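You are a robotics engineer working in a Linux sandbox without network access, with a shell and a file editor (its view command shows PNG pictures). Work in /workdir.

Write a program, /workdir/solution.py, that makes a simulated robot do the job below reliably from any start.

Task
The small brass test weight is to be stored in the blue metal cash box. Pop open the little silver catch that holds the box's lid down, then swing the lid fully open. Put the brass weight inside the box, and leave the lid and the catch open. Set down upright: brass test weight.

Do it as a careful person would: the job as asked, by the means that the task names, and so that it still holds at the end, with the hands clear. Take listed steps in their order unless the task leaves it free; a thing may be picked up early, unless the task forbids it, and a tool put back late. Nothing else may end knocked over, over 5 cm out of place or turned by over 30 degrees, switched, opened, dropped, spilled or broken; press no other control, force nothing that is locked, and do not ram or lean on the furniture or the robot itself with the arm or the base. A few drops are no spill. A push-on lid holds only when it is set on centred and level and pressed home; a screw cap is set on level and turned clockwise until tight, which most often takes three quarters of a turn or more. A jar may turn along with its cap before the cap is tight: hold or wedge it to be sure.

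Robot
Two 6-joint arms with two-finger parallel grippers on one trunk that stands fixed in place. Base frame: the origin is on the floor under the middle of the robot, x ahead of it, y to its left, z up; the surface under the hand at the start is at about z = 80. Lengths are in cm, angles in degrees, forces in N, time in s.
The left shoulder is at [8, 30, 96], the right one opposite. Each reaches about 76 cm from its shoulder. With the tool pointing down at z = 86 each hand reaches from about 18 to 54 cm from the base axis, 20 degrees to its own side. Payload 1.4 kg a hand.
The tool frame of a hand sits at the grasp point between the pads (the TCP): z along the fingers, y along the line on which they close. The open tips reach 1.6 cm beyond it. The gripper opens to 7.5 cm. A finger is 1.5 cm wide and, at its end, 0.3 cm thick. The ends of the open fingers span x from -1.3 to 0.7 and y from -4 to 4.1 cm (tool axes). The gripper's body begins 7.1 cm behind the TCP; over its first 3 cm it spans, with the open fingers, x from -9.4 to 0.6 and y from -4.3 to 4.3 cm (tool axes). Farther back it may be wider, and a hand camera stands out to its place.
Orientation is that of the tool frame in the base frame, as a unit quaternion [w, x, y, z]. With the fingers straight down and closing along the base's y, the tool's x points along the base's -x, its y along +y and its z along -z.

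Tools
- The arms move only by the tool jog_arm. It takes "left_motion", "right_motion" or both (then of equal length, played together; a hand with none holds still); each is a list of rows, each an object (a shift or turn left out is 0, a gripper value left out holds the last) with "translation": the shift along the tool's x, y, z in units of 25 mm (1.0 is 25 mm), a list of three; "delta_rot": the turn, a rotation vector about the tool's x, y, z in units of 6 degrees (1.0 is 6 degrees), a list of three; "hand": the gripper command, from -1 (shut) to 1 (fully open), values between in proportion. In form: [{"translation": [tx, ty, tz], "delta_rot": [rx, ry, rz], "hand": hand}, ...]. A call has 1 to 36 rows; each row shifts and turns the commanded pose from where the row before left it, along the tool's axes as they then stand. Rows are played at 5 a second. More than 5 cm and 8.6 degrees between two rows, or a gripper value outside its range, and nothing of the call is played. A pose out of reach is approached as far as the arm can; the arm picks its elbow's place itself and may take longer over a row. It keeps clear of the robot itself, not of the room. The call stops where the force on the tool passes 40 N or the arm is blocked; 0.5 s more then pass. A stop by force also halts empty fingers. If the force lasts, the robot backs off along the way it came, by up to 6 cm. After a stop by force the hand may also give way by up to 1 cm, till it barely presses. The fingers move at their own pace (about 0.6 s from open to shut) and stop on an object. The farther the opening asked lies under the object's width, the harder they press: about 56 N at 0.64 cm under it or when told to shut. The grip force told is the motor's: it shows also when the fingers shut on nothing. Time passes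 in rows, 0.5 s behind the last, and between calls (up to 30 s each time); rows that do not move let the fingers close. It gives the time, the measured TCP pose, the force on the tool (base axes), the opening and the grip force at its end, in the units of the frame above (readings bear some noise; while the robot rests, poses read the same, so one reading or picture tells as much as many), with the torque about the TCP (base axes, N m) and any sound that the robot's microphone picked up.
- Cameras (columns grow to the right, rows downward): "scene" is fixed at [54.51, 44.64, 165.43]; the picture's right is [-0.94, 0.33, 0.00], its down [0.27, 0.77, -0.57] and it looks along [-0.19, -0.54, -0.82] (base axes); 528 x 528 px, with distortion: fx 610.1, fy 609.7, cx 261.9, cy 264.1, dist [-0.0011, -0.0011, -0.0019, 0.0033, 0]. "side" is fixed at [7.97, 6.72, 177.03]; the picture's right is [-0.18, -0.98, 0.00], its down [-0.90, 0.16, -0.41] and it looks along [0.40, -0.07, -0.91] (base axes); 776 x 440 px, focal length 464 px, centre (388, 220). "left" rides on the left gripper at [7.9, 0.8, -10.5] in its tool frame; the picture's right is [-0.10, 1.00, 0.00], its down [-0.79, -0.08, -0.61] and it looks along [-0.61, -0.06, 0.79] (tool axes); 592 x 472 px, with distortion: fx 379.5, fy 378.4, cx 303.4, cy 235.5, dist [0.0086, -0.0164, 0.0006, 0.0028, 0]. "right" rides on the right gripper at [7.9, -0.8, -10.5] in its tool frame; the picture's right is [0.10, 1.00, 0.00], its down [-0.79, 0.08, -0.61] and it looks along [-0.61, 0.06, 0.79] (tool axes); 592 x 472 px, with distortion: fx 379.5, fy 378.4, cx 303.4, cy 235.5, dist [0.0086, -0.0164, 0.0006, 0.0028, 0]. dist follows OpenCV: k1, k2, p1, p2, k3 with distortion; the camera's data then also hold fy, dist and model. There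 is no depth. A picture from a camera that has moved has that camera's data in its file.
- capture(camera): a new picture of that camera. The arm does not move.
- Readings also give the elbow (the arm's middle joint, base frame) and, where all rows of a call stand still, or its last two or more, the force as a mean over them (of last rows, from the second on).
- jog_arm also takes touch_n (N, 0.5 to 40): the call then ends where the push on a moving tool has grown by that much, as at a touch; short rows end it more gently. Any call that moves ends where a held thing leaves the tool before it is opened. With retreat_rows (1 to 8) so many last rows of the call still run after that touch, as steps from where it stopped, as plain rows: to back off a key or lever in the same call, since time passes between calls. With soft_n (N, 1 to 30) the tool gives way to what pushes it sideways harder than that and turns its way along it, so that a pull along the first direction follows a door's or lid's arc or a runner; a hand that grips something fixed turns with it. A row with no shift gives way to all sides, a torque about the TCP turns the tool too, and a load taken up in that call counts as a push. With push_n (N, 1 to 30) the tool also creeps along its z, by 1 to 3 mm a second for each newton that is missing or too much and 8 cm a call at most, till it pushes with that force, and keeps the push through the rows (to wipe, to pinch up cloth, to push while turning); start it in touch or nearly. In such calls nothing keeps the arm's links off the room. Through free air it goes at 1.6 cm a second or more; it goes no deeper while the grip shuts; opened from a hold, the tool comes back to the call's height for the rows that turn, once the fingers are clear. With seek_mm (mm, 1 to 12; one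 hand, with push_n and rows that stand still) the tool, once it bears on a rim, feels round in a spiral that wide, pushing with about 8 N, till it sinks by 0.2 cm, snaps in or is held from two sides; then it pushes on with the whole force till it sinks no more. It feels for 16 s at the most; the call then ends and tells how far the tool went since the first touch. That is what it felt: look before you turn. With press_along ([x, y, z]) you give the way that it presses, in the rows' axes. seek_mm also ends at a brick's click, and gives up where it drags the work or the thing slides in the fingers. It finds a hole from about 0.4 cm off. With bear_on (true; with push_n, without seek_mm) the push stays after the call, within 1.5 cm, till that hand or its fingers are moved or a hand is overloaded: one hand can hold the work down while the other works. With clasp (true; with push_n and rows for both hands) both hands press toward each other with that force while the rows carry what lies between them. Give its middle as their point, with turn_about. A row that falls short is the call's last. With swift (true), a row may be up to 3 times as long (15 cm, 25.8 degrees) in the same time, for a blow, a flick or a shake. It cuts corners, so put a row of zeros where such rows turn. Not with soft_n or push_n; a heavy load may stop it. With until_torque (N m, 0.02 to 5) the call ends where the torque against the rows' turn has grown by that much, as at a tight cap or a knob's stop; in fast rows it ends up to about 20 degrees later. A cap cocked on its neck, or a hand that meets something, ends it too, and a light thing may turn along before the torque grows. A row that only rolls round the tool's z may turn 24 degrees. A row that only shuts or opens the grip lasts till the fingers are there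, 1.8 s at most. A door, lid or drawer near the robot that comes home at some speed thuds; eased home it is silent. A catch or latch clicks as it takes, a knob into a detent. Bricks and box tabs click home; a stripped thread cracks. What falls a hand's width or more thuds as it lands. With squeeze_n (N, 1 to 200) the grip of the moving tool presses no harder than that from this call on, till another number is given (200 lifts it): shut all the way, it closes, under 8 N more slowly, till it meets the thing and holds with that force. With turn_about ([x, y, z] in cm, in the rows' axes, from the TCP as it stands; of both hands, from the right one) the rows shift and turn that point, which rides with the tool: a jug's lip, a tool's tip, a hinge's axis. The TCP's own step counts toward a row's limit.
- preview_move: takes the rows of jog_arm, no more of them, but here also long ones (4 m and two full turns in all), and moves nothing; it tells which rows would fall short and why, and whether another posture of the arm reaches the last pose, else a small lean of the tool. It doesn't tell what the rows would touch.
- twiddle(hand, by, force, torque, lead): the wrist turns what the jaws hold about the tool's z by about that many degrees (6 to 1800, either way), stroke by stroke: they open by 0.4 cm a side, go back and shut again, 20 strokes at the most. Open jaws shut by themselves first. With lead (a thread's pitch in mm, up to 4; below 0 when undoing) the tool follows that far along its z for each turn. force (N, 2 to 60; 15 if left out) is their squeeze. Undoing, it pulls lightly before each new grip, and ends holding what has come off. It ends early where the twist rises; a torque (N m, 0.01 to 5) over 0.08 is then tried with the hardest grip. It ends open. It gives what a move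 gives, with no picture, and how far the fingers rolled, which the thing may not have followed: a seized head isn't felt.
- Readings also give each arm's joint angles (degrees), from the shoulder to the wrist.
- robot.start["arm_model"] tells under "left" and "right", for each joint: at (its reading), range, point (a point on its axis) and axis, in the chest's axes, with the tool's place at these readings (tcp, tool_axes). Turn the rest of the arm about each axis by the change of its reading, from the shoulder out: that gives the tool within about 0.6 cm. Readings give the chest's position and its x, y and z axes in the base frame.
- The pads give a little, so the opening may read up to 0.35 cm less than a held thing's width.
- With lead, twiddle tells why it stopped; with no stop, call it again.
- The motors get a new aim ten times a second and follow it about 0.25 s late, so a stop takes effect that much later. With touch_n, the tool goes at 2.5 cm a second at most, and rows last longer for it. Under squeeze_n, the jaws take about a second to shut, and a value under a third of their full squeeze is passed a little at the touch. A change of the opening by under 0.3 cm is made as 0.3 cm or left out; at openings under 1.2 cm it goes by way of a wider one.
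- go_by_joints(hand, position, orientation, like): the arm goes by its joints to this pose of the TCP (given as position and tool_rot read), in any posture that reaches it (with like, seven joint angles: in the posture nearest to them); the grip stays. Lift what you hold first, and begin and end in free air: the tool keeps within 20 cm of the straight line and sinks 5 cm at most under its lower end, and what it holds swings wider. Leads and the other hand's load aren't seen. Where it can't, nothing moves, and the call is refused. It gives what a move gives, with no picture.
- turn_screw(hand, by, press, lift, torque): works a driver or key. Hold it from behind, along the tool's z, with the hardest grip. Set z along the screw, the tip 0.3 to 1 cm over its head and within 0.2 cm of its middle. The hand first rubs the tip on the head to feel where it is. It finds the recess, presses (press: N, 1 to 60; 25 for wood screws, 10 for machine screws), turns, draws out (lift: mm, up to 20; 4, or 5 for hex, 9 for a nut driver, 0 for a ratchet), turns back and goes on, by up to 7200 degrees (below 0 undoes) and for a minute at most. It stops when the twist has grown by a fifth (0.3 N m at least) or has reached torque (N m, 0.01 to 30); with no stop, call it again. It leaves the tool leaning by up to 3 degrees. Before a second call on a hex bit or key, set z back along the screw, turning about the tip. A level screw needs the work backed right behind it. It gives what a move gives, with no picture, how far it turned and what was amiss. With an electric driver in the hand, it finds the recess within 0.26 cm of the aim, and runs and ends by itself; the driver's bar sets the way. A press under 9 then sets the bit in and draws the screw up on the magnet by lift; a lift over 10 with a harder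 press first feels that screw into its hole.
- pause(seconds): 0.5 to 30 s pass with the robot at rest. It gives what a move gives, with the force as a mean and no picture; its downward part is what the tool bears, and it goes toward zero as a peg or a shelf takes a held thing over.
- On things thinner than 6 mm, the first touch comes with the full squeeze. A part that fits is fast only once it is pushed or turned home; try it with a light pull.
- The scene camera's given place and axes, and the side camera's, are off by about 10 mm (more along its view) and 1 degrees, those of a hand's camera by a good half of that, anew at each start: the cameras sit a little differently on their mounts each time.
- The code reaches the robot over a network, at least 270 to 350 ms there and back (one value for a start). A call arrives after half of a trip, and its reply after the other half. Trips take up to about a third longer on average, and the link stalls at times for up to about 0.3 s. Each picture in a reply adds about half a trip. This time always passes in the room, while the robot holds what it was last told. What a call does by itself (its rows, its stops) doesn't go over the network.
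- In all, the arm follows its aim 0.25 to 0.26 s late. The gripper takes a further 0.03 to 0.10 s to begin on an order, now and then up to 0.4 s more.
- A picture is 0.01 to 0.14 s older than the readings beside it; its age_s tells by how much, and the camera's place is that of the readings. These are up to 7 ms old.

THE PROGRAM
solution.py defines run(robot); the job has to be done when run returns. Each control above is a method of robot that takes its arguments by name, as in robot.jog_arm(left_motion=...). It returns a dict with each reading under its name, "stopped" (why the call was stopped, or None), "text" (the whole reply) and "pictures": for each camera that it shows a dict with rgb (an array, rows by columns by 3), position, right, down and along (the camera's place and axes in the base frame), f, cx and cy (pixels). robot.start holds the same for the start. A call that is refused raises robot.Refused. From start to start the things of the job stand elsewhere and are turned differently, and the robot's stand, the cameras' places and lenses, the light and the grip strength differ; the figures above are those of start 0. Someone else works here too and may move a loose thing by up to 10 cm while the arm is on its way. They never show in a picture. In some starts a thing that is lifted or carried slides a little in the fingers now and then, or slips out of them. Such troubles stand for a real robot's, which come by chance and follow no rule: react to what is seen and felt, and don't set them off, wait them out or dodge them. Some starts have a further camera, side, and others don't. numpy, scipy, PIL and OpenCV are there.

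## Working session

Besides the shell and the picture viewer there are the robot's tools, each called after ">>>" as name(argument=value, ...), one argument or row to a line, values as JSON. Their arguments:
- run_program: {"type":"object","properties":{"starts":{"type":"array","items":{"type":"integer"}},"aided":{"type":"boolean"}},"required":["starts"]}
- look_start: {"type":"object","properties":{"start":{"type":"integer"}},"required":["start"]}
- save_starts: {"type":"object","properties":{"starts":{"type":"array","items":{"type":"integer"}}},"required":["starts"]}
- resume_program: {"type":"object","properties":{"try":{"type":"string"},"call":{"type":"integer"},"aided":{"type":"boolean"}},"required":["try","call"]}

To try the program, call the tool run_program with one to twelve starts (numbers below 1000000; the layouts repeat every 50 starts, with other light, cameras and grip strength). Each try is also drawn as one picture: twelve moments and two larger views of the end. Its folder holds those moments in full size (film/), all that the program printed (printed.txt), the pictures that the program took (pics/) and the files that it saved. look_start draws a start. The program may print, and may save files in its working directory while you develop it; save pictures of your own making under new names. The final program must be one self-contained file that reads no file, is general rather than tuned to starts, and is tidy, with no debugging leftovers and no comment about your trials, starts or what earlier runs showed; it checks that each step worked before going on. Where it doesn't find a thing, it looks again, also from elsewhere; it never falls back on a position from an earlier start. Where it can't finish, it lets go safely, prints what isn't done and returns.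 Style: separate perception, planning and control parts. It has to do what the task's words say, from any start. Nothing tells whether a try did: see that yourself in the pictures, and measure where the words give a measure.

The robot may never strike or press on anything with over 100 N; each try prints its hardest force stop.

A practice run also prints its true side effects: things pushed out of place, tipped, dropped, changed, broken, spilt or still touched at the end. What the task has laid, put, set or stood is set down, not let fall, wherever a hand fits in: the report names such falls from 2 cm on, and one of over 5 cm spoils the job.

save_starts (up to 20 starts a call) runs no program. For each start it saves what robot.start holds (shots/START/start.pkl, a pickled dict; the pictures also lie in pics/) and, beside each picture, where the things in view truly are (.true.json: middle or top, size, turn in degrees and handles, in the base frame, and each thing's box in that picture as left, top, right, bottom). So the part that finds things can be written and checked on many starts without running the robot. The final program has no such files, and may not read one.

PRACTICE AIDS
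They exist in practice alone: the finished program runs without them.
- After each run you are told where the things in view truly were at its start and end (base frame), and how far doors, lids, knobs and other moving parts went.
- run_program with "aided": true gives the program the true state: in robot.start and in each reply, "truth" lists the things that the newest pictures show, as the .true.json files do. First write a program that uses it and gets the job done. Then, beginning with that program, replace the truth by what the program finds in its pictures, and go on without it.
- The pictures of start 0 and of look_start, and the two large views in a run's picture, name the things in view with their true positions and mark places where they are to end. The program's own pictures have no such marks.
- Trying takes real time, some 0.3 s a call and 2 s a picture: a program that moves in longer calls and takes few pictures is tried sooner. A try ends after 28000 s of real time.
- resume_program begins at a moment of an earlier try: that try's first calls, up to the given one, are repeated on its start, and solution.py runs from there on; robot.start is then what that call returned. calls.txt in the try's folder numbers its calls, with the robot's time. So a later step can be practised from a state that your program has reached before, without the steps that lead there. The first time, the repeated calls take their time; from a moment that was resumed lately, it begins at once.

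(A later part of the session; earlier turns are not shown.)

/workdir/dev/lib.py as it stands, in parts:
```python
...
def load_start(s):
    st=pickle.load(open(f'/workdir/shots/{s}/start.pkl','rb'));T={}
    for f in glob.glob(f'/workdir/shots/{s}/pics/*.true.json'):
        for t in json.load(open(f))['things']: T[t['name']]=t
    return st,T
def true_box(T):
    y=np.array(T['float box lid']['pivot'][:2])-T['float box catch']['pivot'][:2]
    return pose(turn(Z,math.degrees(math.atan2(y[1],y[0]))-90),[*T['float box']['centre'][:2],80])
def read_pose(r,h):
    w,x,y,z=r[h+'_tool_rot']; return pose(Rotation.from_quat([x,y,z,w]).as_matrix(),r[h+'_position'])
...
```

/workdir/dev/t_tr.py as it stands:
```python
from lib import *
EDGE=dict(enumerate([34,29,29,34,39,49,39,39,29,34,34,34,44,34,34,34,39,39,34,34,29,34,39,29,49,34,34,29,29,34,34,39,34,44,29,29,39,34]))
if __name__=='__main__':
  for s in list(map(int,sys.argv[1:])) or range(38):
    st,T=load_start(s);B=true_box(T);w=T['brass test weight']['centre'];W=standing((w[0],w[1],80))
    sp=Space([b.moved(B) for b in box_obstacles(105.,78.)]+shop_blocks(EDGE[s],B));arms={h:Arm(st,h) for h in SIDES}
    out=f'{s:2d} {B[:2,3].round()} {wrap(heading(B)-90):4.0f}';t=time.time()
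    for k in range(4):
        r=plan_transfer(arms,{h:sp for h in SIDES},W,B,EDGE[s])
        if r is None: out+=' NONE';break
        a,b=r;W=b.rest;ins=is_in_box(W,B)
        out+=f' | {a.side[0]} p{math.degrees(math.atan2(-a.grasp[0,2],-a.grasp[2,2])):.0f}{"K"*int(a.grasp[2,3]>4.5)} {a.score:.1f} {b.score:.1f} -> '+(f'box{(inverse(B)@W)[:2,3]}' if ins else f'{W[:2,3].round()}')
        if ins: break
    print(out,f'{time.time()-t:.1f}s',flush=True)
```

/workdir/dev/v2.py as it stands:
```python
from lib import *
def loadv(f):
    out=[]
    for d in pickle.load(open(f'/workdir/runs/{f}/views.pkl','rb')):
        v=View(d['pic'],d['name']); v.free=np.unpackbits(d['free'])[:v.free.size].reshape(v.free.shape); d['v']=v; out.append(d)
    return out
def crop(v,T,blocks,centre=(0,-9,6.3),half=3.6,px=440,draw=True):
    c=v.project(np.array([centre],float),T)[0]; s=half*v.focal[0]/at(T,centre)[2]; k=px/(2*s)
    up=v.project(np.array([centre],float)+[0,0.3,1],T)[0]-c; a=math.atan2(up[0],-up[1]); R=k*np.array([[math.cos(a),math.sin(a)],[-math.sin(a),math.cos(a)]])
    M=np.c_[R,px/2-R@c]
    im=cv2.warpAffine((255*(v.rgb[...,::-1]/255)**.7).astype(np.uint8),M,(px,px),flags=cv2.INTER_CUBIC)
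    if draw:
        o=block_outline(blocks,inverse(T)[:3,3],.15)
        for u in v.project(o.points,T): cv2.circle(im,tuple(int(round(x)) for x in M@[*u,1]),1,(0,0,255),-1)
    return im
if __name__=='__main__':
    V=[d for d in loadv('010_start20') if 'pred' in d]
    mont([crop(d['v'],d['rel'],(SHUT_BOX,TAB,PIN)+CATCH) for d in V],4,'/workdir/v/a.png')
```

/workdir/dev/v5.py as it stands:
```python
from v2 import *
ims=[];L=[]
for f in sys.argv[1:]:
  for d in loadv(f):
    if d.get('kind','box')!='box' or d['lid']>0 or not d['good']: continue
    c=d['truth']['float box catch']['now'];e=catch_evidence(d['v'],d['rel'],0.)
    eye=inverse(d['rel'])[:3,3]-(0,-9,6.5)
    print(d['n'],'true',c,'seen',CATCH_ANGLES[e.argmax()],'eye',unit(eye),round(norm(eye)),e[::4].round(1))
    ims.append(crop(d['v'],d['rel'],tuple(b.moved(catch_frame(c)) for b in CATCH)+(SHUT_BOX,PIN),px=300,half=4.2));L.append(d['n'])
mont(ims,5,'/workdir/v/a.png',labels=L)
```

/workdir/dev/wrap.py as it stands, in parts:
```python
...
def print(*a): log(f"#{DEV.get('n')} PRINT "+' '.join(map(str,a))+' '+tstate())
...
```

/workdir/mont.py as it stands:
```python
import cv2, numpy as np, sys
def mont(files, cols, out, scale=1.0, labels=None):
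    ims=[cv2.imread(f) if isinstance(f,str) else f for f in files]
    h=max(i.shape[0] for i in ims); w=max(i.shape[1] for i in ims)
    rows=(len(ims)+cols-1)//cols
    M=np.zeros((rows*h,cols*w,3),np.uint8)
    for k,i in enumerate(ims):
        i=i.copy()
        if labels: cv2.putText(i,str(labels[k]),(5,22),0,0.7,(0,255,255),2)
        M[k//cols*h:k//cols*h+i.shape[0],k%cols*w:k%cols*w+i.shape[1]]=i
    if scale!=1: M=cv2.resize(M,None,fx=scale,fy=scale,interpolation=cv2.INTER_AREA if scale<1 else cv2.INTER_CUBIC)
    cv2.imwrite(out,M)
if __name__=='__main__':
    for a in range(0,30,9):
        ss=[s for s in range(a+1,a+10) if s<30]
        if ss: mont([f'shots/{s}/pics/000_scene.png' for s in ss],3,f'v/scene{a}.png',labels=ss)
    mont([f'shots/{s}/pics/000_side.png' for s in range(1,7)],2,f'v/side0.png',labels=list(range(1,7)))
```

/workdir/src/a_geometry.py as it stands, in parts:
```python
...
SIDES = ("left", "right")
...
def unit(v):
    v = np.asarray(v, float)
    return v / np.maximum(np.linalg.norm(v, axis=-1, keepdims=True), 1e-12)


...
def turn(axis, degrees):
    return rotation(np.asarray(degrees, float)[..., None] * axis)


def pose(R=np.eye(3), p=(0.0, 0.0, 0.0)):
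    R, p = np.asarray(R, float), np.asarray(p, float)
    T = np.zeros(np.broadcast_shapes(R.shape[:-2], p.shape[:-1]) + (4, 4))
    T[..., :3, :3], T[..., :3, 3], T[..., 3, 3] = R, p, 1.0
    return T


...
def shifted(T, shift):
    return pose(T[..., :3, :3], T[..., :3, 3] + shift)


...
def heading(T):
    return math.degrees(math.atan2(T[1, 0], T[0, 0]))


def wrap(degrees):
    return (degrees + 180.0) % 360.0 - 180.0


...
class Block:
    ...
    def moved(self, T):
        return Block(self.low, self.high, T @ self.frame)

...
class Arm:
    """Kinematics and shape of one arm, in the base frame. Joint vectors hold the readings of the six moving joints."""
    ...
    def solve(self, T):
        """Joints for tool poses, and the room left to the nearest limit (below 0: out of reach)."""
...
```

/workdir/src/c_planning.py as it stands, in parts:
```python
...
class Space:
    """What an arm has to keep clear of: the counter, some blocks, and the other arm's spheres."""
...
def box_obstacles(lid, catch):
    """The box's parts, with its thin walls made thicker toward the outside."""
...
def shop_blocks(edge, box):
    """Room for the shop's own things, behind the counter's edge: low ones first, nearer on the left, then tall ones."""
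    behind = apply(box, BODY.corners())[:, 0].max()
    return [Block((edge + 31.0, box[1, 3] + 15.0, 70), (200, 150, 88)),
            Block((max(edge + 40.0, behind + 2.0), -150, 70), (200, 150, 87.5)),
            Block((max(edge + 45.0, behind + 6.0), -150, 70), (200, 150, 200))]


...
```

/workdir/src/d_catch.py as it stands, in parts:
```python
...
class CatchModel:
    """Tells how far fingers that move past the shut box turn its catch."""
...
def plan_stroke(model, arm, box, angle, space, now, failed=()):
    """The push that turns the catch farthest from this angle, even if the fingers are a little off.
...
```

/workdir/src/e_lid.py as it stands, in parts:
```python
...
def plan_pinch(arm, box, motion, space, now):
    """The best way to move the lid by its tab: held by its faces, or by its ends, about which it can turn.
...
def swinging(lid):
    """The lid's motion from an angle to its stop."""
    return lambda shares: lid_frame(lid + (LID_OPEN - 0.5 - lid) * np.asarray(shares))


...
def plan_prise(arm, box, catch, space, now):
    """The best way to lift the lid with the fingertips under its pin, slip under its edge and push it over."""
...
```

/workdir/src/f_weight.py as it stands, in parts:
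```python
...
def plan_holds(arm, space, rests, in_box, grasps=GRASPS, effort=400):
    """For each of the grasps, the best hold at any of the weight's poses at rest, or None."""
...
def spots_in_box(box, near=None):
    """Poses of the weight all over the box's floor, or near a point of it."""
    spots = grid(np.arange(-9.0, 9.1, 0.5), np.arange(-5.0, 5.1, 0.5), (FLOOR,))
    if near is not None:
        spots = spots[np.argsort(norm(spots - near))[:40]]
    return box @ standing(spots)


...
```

```bash
cd /workdir/dev; ls ../runs/*/views.pkl; python3 v5.py 012_start29 011_start12 011_start4 011_start3 011_start14 2>&1 | cut -c1-150
```

```text
../runs/008_start3/views.pkl
../runs/010_start14/views.pkl
../runs/010_start20/views.pkl
../runs/011_start12/views.pkl
../runs/011_start14/views.pkl
../runs/011_start3/views.pkl
../runs/011_start4/views.pkl
../runs/012_start29/views.pkl
14 true 0.0 seen 0.0 eye [-0.18  0.77  0.61] 32 [ 4.1  0.3  0.1 -0.4 -0.2 -0.5 -0.2  0.   0.   0.   0. ]
17 true 0.0 seen 2.0 eye [0.34 0.82 0.47] 24 [ 3.   1.1  0.8  0.1 -0.3 -0.4 -0.2  0.   0.   0.   0. ]
19 true 0.0 seen 0.0 eye [0.33 0.82 0.47] 20 [ 3.7  1.9  0.9  0.1 -0.2 -0.4 -0.1  0.   0.   0.   0. ]
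39 true 0.0 seen 0.0 eye [0.41 0.73 0.55] 29 [ 3.1  1.1  0.2 -0.2 -0.3 -0.2 -0.2  0.   0.   0.   0. ]
43 true 0.0 seen 26.0 eye [ 0.88 -0.01  0.48] 28 [8.9 9.  8.  8.1 8.5 7.3 6.4 6.1 6.4 6.  6.1]
45 true 0.0 seen 0.0 eye [ 0.9  -0.26  0.36] 18 [5.6 3.7 3.2 3.  2.3 1.6 1.4 1.6 2.7 2.4 1.7]
47 true 0.0 seen 0.0 eye [ 0.91 -0.02  0.41] 19 [8.5 7.8 7.4 6.6 5.5 6.2 5.4 6.2 6.6 6.6 6.8]
69 true 18.3 seen 20.0 eye [0.9  0.02 0.44] 27 [ 9.8  9.3  9.8 10.3  9.   7.2  6.9  6.2  8.2  7.3  7.6]
71 true 18.3 seen 24.0 eye [ 0.8  -0.18  0.57] 16 [2.4 2.8 3.8 6.3 4.8 3.2 2.9 3.  2.3 3.1 2.3]
73 true 18.3 seen 14.0 eye [0.8  0.08 0.59] 18 [7.6 8.8 9.4 8.9 7.3 8.  8.  7.1 6.4 6.5 5.9]
94 true 38.2 seen 16.0 eye [ 0.87 -0.1   0.49] 27 [4.7 5.  5.6 4.4 5.1 4.3 3.8 4.  4.2 4.1 4.3]
96 true 38.2 seen 58.0 eye [ 0.66 -0.06  0.75] 16 [3.8 4.7 5.9 6.  5.8 4.8 5.6 5.8 5.6 5.2 4.9]
98 true 38.2 seen 32.0 eye [0.63 0.16 0.76] 18 [1.5 3.9 5.1 5.9 6.7 5.9 6.3 6.  4.9 3.5 3.1]
123 true 79.9 seen 78.0 eye [ 0.62 -0.17  0.77] 30 [6.  5.7 5.6 4.4 4.  4.3 5.  6.9 7.5 7.  7.2]
126 true 79.9 seen 6.0 eye [ 0.98 -0.01  0.22] 22 [-0.7  0.2 -0.5 -0.4 -0.3 -0.2 -0.   0.   0.   0.   0. ]
128 true 79.9 seen 80.0 eye [1.   0.04 0.08] 19 [ 1.3 -0.8 -0.3 -0.   0.   0.3  1.3  3.   3.   2.4  3.9]
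13 true 0.0 seen 0.0 eye [-0.42  0.39  0.82] 29 [ 4.7  2.6  0.9 -0.3 -0.2 -0.5 -0.7 -0.6 -0.8 -0.1 -0.7]
15 true 0.0 seen 0.0 eye [0.13 0.65 0.75] 18 [ 4.3  0.1 -0.4 -1.  -0.6 -0.9 -0.5  0.   0.   0.   0. ]
40 true 43.6 seen 42.0 eye [-0.4   0.37  0.84] 28 [-1.5  1.1  1.7 -0.4  2.1  4.2  2.3  0.8  0.5  0.3  0.2]
42 true 43.6 seen 44.0 eye [-0.06  0.39  0.92] 19 [ 2.5 -0.8 -0.1  0.6  1.8  3.2  2.8  1.4  0.2  0.1  0.1]
44 true 43.6 seen 46.0 eye [0.13 0.41 0.9 ] 17 [-2.1 -1.4 -0.2  1.1  1.5  2.9  3.8  2.2  1.2  1.3  0.4]
64 true 64.3 seen 66.0 eye [-0.62  0.33  0.71] 29 [-2.  -1.6 -1.3  0.3  0.8 -0.2  0.4  2.2  3.3  2.2  0.8]
66 true 64.3 seen 62.0 eye [-0.09  0.43  0.9 ] 20 [ 2.3 -1.  -0.6 -0.9 -0.  -0.1  0.9  1.9  3.   2.2  1.4]
68 true 64.3 seen 68.0 eye [0.11 0.46 0.88] 18 [-1.1 -0.7 -0.5  0.9  0.7  1.1  1.7  1.8  2.3  2.5  1.4]
89 true 72.3 seen 74.0 eye [-0.65  0.3   0.69] 34 [-1.7 -1.3 -0.8  0.4  0.6  1.6 -0.8  0.6  1.1  1.7  1.1]
91 true 72.3 seen 76.0 eye [-0.23  0.43  0.87] 20 [-1.9  1.7 -0.6 -1.4 -0.7 -0.1  0.7  1.3  2.   2.4  2.4]
103 true 72.3 seen 70.0 eye [-0.25  0.31  0.92] 39 [-0.7  2.1  1.1  0.7  1.   1.8  2.1  2.3  2.6  2.8  2.4]
105 true 72.3 seen 74.0 eye [0.06 0.51 0.86] 19 [-1.2 -1.  -1.6 -0.9 -0.7 -0.5 -0.2  0.6  1.3  2.2  1.8]
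107 true 72.3 seen 72.0 eye [0.21 0.44 0.88] 15 [-2.1 -1.9 -1.5 -1.5 -1.3  0.   0.5  1.2  1.9  3.1  2. ]
119 true 72.3 seen 66.0 eye [-0.48  0.32  0.82] 30 [-1.7 -1.4  0.1  1.3 -1.1 -0.8  0.5  2.1  3.   3.2  2.5]
122 true 72.3 seen 68.0 eye [0.66 0.25 0.71] 32 [0.7 0.5 0.8 0.8 0.6 1.4 2.2 3.2 3.3 3.6 3.2]
125 true 72.3 seen 50.0 eye [0.24 0.88 0.41] 23 [-1.  -1.  -1.  -1.1 -0.7 -0.4 -0.1  0.   0.   0.   0. ]
127 true 72.3 seen 50.0 eye [0.4  0.83 0.38] 21 [-0.5 -1.  -0.9 -1.1 -0.6 -0.4 -0.1  0.   0.   0.   0. ]
13 true 0.0 seen 0.0 eye [-0.85  0.19  0.5 ] 24 [ 7.2  5.9  3.4  2.4  1.5  0.8 -1.4 -0.6 -1.6 -0.8 -0.5]
15 true 0.0 seen 0.0 eye [-0.74 -0.67  0.07] 12 [10.9  4.5  1.8 -0.3 -0.6 -2.2 -3.2 -3.3 -3.4 -3.  -2.9]
17 true 0.0 seen 0.0 eye [-0.88 -0.42  0.24] 11 [10.   4.5  3.1  1.4  0.5 -1.1 -3.8 -5.5 -4.  -4.2 -3.5]
38 true 3.9 seen 4.0 eye [-0.88  0.11  0.47] 23 [ 8.4  8.5  6.6  4.9  4.5  3.1  0.2 -0.5 -1.7 -0.9  0.2]
40 true 3.9 seen 4.0 eye [-0.42 -0.21  0.88] 19 [ 6.5  6.1  2.9 -0.3  0.2  0.7 -1.  -1.6 -1.6 -1.  -1.2]
42 true 3.9 seen 4.0 eye [-0.56 -0.12  0.82] 15 [7.7 8.7 6.  2.1 4.  4.3 3.4 3.  1.3 0.4 0. ]
61 true 46.6 seen 46.0 eye [-0.48 -0.51  0.72] 23 [-1.7 -1.4  1.1  0.4  4.2  6.8  9.8  4.1  0.6 -0.2 -0.3]
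63 true 46.6 seen 40.0 eye [-0.76  0.05  0.64] 21 [ 2.3  2.6  4.2  6.7  8.4 10.1  9.5  5.7  2.9  2.3  1.6]
65 true 46.6 seen 46.0 eye [-0.73  0.05  0.68] 17 [0.8 1.7 4.1 5.9 7.8 9.8 9.7 5.  3.  3.1 2.3]
82 true 53.1 seen 44.0 eye [-0.78  0.01  0.63] 29 [0.5 1.1 2.7 4.  5.6 7.5 6.8 6.7 6.1 4.6 3.6]
84 true 53.1 seen 54.0 eye [-0.78  0.15  0.61] 22 [-0.8 -1.  -0.7  0.3  0.4  1.5  2.9  3.   1.8  0.9  1.4]
86 true 53.1 seen 48.0 eye [-0.77  0.15  0.62] 17 [-0.9 -0.9 -0.7  0.5  1.2  1.4  5.2  3.9  1.1  1.1  1.5]
105 true 57.6 seen 56.0 eye [-0.88  0.22  0.42] 32 [-1.4 -1.2 -0.5 -0.2 -0.6 -0.1  0.6  2.7  1.8  0.2 -0. ]
107 true 57.6 seen 58.0 eye [-0.86  0.15  0.49] 22 [-1.7 -1.8 -1.8 -0.5 -0.7 -0.8  0.9  3.   1.5  0.5  0.1]
109 true 57.6 seen 54.0 eye [-0.88  0.13  0.47] 17 [-1.2 -1.8 -2.  -0.4 -0.2 -0.2  1.2  3.9  1.9 -0.2  0.6]
127 true 74.7 seen 72.0 eye [-0.82  0.14  0.55] 29 [-1.4 -0.8  0.3  0.5  0.6  1.2  2.7  0.8  2.8  5.8  4.7]
130 true 74.7 seen 74.0 eye [ 0.25 -0.95  0.19] 19 [-3.4 -3.  -2.  -0.6  0.5  0.9  2.5  4.2  5.4 10.7  7.9]
132 true 74.7 seen 74.0 eye [ 0.26 -0.97 -0.02] 17 [-2.5 -1.4 -1.2 -0.5  0.2  1.3  2.2  2.3  2.3  6.7  4.1]
13 true 0.0 seen 0.0 eye [0.23 0.04 0.97] 12 [0. 0. 0. 0. 0. 0. 0. 0. 0. 0. 0.]
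```

```bash
cd /workdir; cat > dev/o2.py <<'E'
from lib import *
from t_tr import EDGE
model=CatchModel()
def ev(st,B,s,catch=True):
    out='';edge=EDGE[s];c=[];l=[];w=[]
    for h in SIDES:
        arm=Arm(st,h);now=arm.solve(read_pose(st,h))[0]
        sp=lambda lid,ca:Space([b.moved(B) for b in box_obstacles(lid,ca)]+shop_blocks(edge,B))
        if catch: p=plan_stroke(model,arm,B,52,sp(0.,52.),now);c.append((p.score,p.angle.min(),h[0]))
        p=plan_pinch(arm,B,swinging(0.),sp(None,78.),now);l.append((p.score,h[0]+f'{p.held:.0f}'))
        p=plan_prise(arm,B,78.,sp(None,78.),now)
        if p: l.append((p.score,h[0]+'P'))
        hs=[x for x in plan_holds(arm,sp(105.,78.),spots_in_box(B),True,effort=1500) if x]
        if hs: w.append((max(x.score for x in hs),h[0]))
    if catch: c=max(c);out+=f'c{c[0]:5.1f} {c[1]:.0f}{c[2]} '
    l=max(l);w=max(w+[(-99,'')])
    return out+f'l{l[0]:5.1f}{l[1]} w{w[0]:5.1f}{w[1]}'
if __name__=='__main__':
  for s in map(int,sys.argv[1:]):
    st,T=load_start(s);B=true_box(T);t=time.time()
    print(f'{s:2d} {B[:2,3].round()} {wrap(heading(B)-90):4.0f} e{EDGE[s]}',ev(st,B,s),f'{time.time()-t:.0f}s',flush=True)
E
cd dev; (python3 o2.py $(seq 0 2 37) > /tmp/a.txt &  python3 o2.py $(seq 1 2 37) > /tmp/b.txt; wait); sort -n /tmp/a.txt /tmp/b.txt
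```

```text
 0 [45. -3.] -179 e34 c -1.1 80r l -0.7lP w -0.1r 12s
 1 [54. -3.] -118 e29 c -1.1 80l l -0.3rP w -0.2r 12s
 2 [ 42. -10.]  162 e29 c -1.1 80l l -1.3rP w -0.2r 12s
 3 [46. -4.] -174 e34 c -1.1 80r l -0.3lP w -0.0l 13s
 4 [63.  2.]  -79 e39 c -1.0 80r l -0.2rP w -2.1r 13s
 5 [61. -4.]   72 e49 c -1.4 80l l -0.1l1 w -1.7l 11s
 6 [62.  0.] -138 e39 c -1.3 80r l -0.3rP w -1.5l 12s
 7 [ 52. -17.] -127 e39 c -1.0 80r l -0.3rP w -0.2r 13s
 8 [ 55. -20.]  -34 e29 c -1.2 80r l -0.7r5 w -0.2r 7s
 9 [ 54. -13.]    9 e34 c -5.2 61r l -0.1l1 w -0.9r 10s
10 [ 59. -18.]   -7 e34 c -6.4 53r l -0.5r5 w -1.1r 7s
11 [59. -8.]  113 e34 c -1.0 80l l -0.1r1 w -0.4r 13s
12 [55. -7.]   -8 e44 c -5.1 61r l -1.1l5 w -0.5r 10s
13 [45.  4.]  -78 e34 c -0.9 80r l -0.2rP w -0.0r 13s
14 [54. -8.]  104 e34 c -1.0 80l l -0.1r1 w -0.2r 15s
15 [52. -8.] -151 e34 c -1.2 80r l -0.3lP w -0.0r 14s
16 [ 58. -11.]  -35 e39 c -1.4 80r l -3.1r1 w -0.4r 8s
17 [ 58. -13.]  147 e39 c -1.1 80r l -0.2rP w -0.3r 13s
18 [46.  9.]  102 e34 c -1.0 80l l -0.2r1 w -0.2l 13s
19 [58. -9.]   40 e34 c -6.7 53r l -0.1l1 w -2.4l 12s
20 [46. -2.]  170 e29 c -1.1 80r l -0.3rP w -0.2r 11s
21 [ 56. -10.]   63 e34 c -1.9 75l l -0.1l1 w -0.6r 13s
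22 [ 64. -11.]   66 e39 c -3.5 77l l -0.1l1 w -2.2r 10s
23 [ 48. -16.]   73 e29 c -1.2 80l l -0.6lP w -1.0r 12s
24 [ 61. -12.]   67 e49 c -2.1 77l l -0.1l1 w -0.3r 13s
25 [ 58. -16.]  -14 e34 c -4.8 64r l -0.7r5 w -0.5r 8s
26 [ 59. -15.]  -84 e34 c -0.9 80r l -0.3rP w -0.2r 11s
27 [ 50. -20.]   28 e29 c -2.7 75r l -0.1l1 w -0.3r 12s
28 [43. -9.] -166 e29 c -1.2 80l l -1.2rP w -0.1l 13s
29 [ 58. -12.]   20 e34 c -6.4 56r l -0.1l1 w -2.5l 9s
30 [ 50. -23.]   43 e34 c -1.8 80r l -0.1l1 w -0.9r 11s
31 [ 53. -11.]  -19 e39 c -2.0 80r l -0.7r5 w -0.2r 9s
32 [55. -5.]  -83 e34 c -0.9 80r l -0.3rP w -0.5r 10s
33 [57. -7.]    4 e44 c -6.4 56r l -0.6l1 w -2.6l 10s
34 [49. -7.]  -63 e29 c -0.9 80r l -0.5rP w -0.2r 11s
35 [ 53. -12.]  138 e29 c -1.0 80r l -0.2rP w -0.3r 12s
36 [62. -1.]  -38 e39 c -1.5 80r l-14.7rP w -2.2r 8s
37 [49.  5.] -152 e34 c -1.1 80l l -0.2lP w -0.2l 13s
```

```bash
cd /workdir; cat > dev/o3.py <<'E'
from o2 import *
for s in map(int,sys.argv[1:]):
    st,T=load_start(s);B0=true_box(T)
    print(f'{s:2d} {B0[:2,3].round()} {wrap(heading(B0)-90):4.0f} e{EDGE[s]}',flush=True)
    for h,pull,yaw in (('right',2,-20),('left',2,20),('right',2,20),('right',4,-45),('left',4,45),('right',4,45)):
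        if s in (16,36) and abs(yaw)>30: continue
        B=shifted(B0@pose(turn(Z,yaw)),pull*unit((Arm(st,h).base-B0[:3,3])*(1,1,0)))
        print('   ',h[0],pull,yaw,ev(st,B,s),flush=True)
E
cd dev; (python3 o3.py 9 10 12 19 16 > /tmp/a.txt &  python3 o3.py 25 29 33 36 > /tmp/b.txt; wait); cat /tmp/a.txt /tmp/b.txt
```

```text
 9 [ 54. -13.]    9 e34
    r 2 -20 c -3.7 67r l -0.5r5 w -0.1r
    l 2 20 c -4.9 64r l -0.1l1 w -0.3r
    r 2 20 c -4.5 64r l -0.1l1 w -0.1r
    r 4 -45 c -1.2 80r l -0.4r1 w -0.1r
    l 4 45 c -1.2 80l l -0.1l1 w -0.2l
    r 4 45 c -1.1 80l l -0.1l1 w -0.2r
10 [ 59. -18.]   -7 e34
    r 2 -20 c -2.4 75r l -0.8r5 w -0.5r
    l 2 20 c -5.8 59r l -0.1l1 w -2.5r
    r 2 20 c -5.6 59r l -0.1l1 w -2.3r
    r 4 -45 c -1.2 80r l -0.4r1 w -0.2r
    l 4 45 c -5.3 61r l -0.1l1 w -0.4r
    r 4 45 c -4.5 64r l -0.1l1 w -0.2r
12 [55. -7.]   -8 e44
    r 2 -20 c -1.2 80r l -1.0r1 w -0.2r
    l 2 20 c -5.4 61r l -0.2l1 w -0.7r
    r 2 20 c -5.4 61r l -0.1l1 w -0.5r
    r 4 -45 c -0.9 80r l -0.8r1 w -0.1r
    l 4 45 c -2.2 75l l -0.1l1 w -0.3l
    r 4 45 c -2.7 75l l -0.1l1 w -0.3r
19 [58. -9.]   40 e34
    r 2 -20 c -6.3 56r l -0.1l1 w -2.4l
    l 2 20 c -1.3 80l l -0.1l1 w -1.1l
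    r 2 20 c -1.1 80l l -0.1l1 w -0.5r
    r 4 -45 c -4.8 64r l -0.5r5 w -0.4r
    l 4 45 c -1.2 80l l -0.2r1 w -0.4r
    r 4 45 c -1.2 80l l -0.2r1 w -0.1r
16 [ 58. -11.]  -35 e39
    r 2 -20 c -1.0 80r l -0.6r1 w -0.5r
    l 2 20 c -4.7 64r l -2.5r5 w -0.4r
    r 2 20 c -4.7 64r l -1.3r5 w -0.4r
25 [ 58. -16.]  -14 e34
    r 2 -20 c -1.3 80r l -1.3r5 w -0.2r
    l 2 20 c -5.7 59r l -0.2l1 w -1.7r
    r 2 20 c -5.6 59r l -0.1l1 w -0.4r
    r 4 -45 c -1.0 80r l -0.6r1 w -0.1r
    l 4 45 c -5.6 59r l -0.1l1 w -0.4r
    r 4 45 c -4.2 67r l -0.1l1 w -0.4r
29 [ 58. -12.]   20 e34
    r 2 -20 c -6.3 53r l -0.5r5 w -0.6r
    l 2 20 c -5.8 59r l -0.1l1 w -2.4l
    r 2 20 c -5.6 59r l -0.1l1 w -0.9r
    r 4 -45 c -2.5 80r l -0.8r5 w -0.2r
    l 4 45 c -1.4 80l l -0.1l1 w -0.3r
    r 4 45 c -1.0 80l l -0.2l1 w -0.3r
33 [57. -7.]    4 e44
    r 2 -20 c -3.8 69r l -2.0r5 w -0.5r
    l 2 20 c -6.4 56r l -0.1l1 w -1.6l
    r 2 20 c -6.2 59r l -0.1l1 w -2.4l
    r 4 -45 c -1.0 80r l -0.3r1 w -0.1r
    l 4 45 c -2.2 75l l -0.1l1 w -0.2l
    r 4 45 c -1.5 80l l -0.1l1 w -0.3l
36 [62. -1.]  -38 e39
    r 2 -20 c -1.0 80r l -1.4rP w -0.5r
    l 2 20 c -6.6 53r l-17.1l5 w -2.5r
    r 2 20 c -5.9 59r l-28.2l5 w -2.4r
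```

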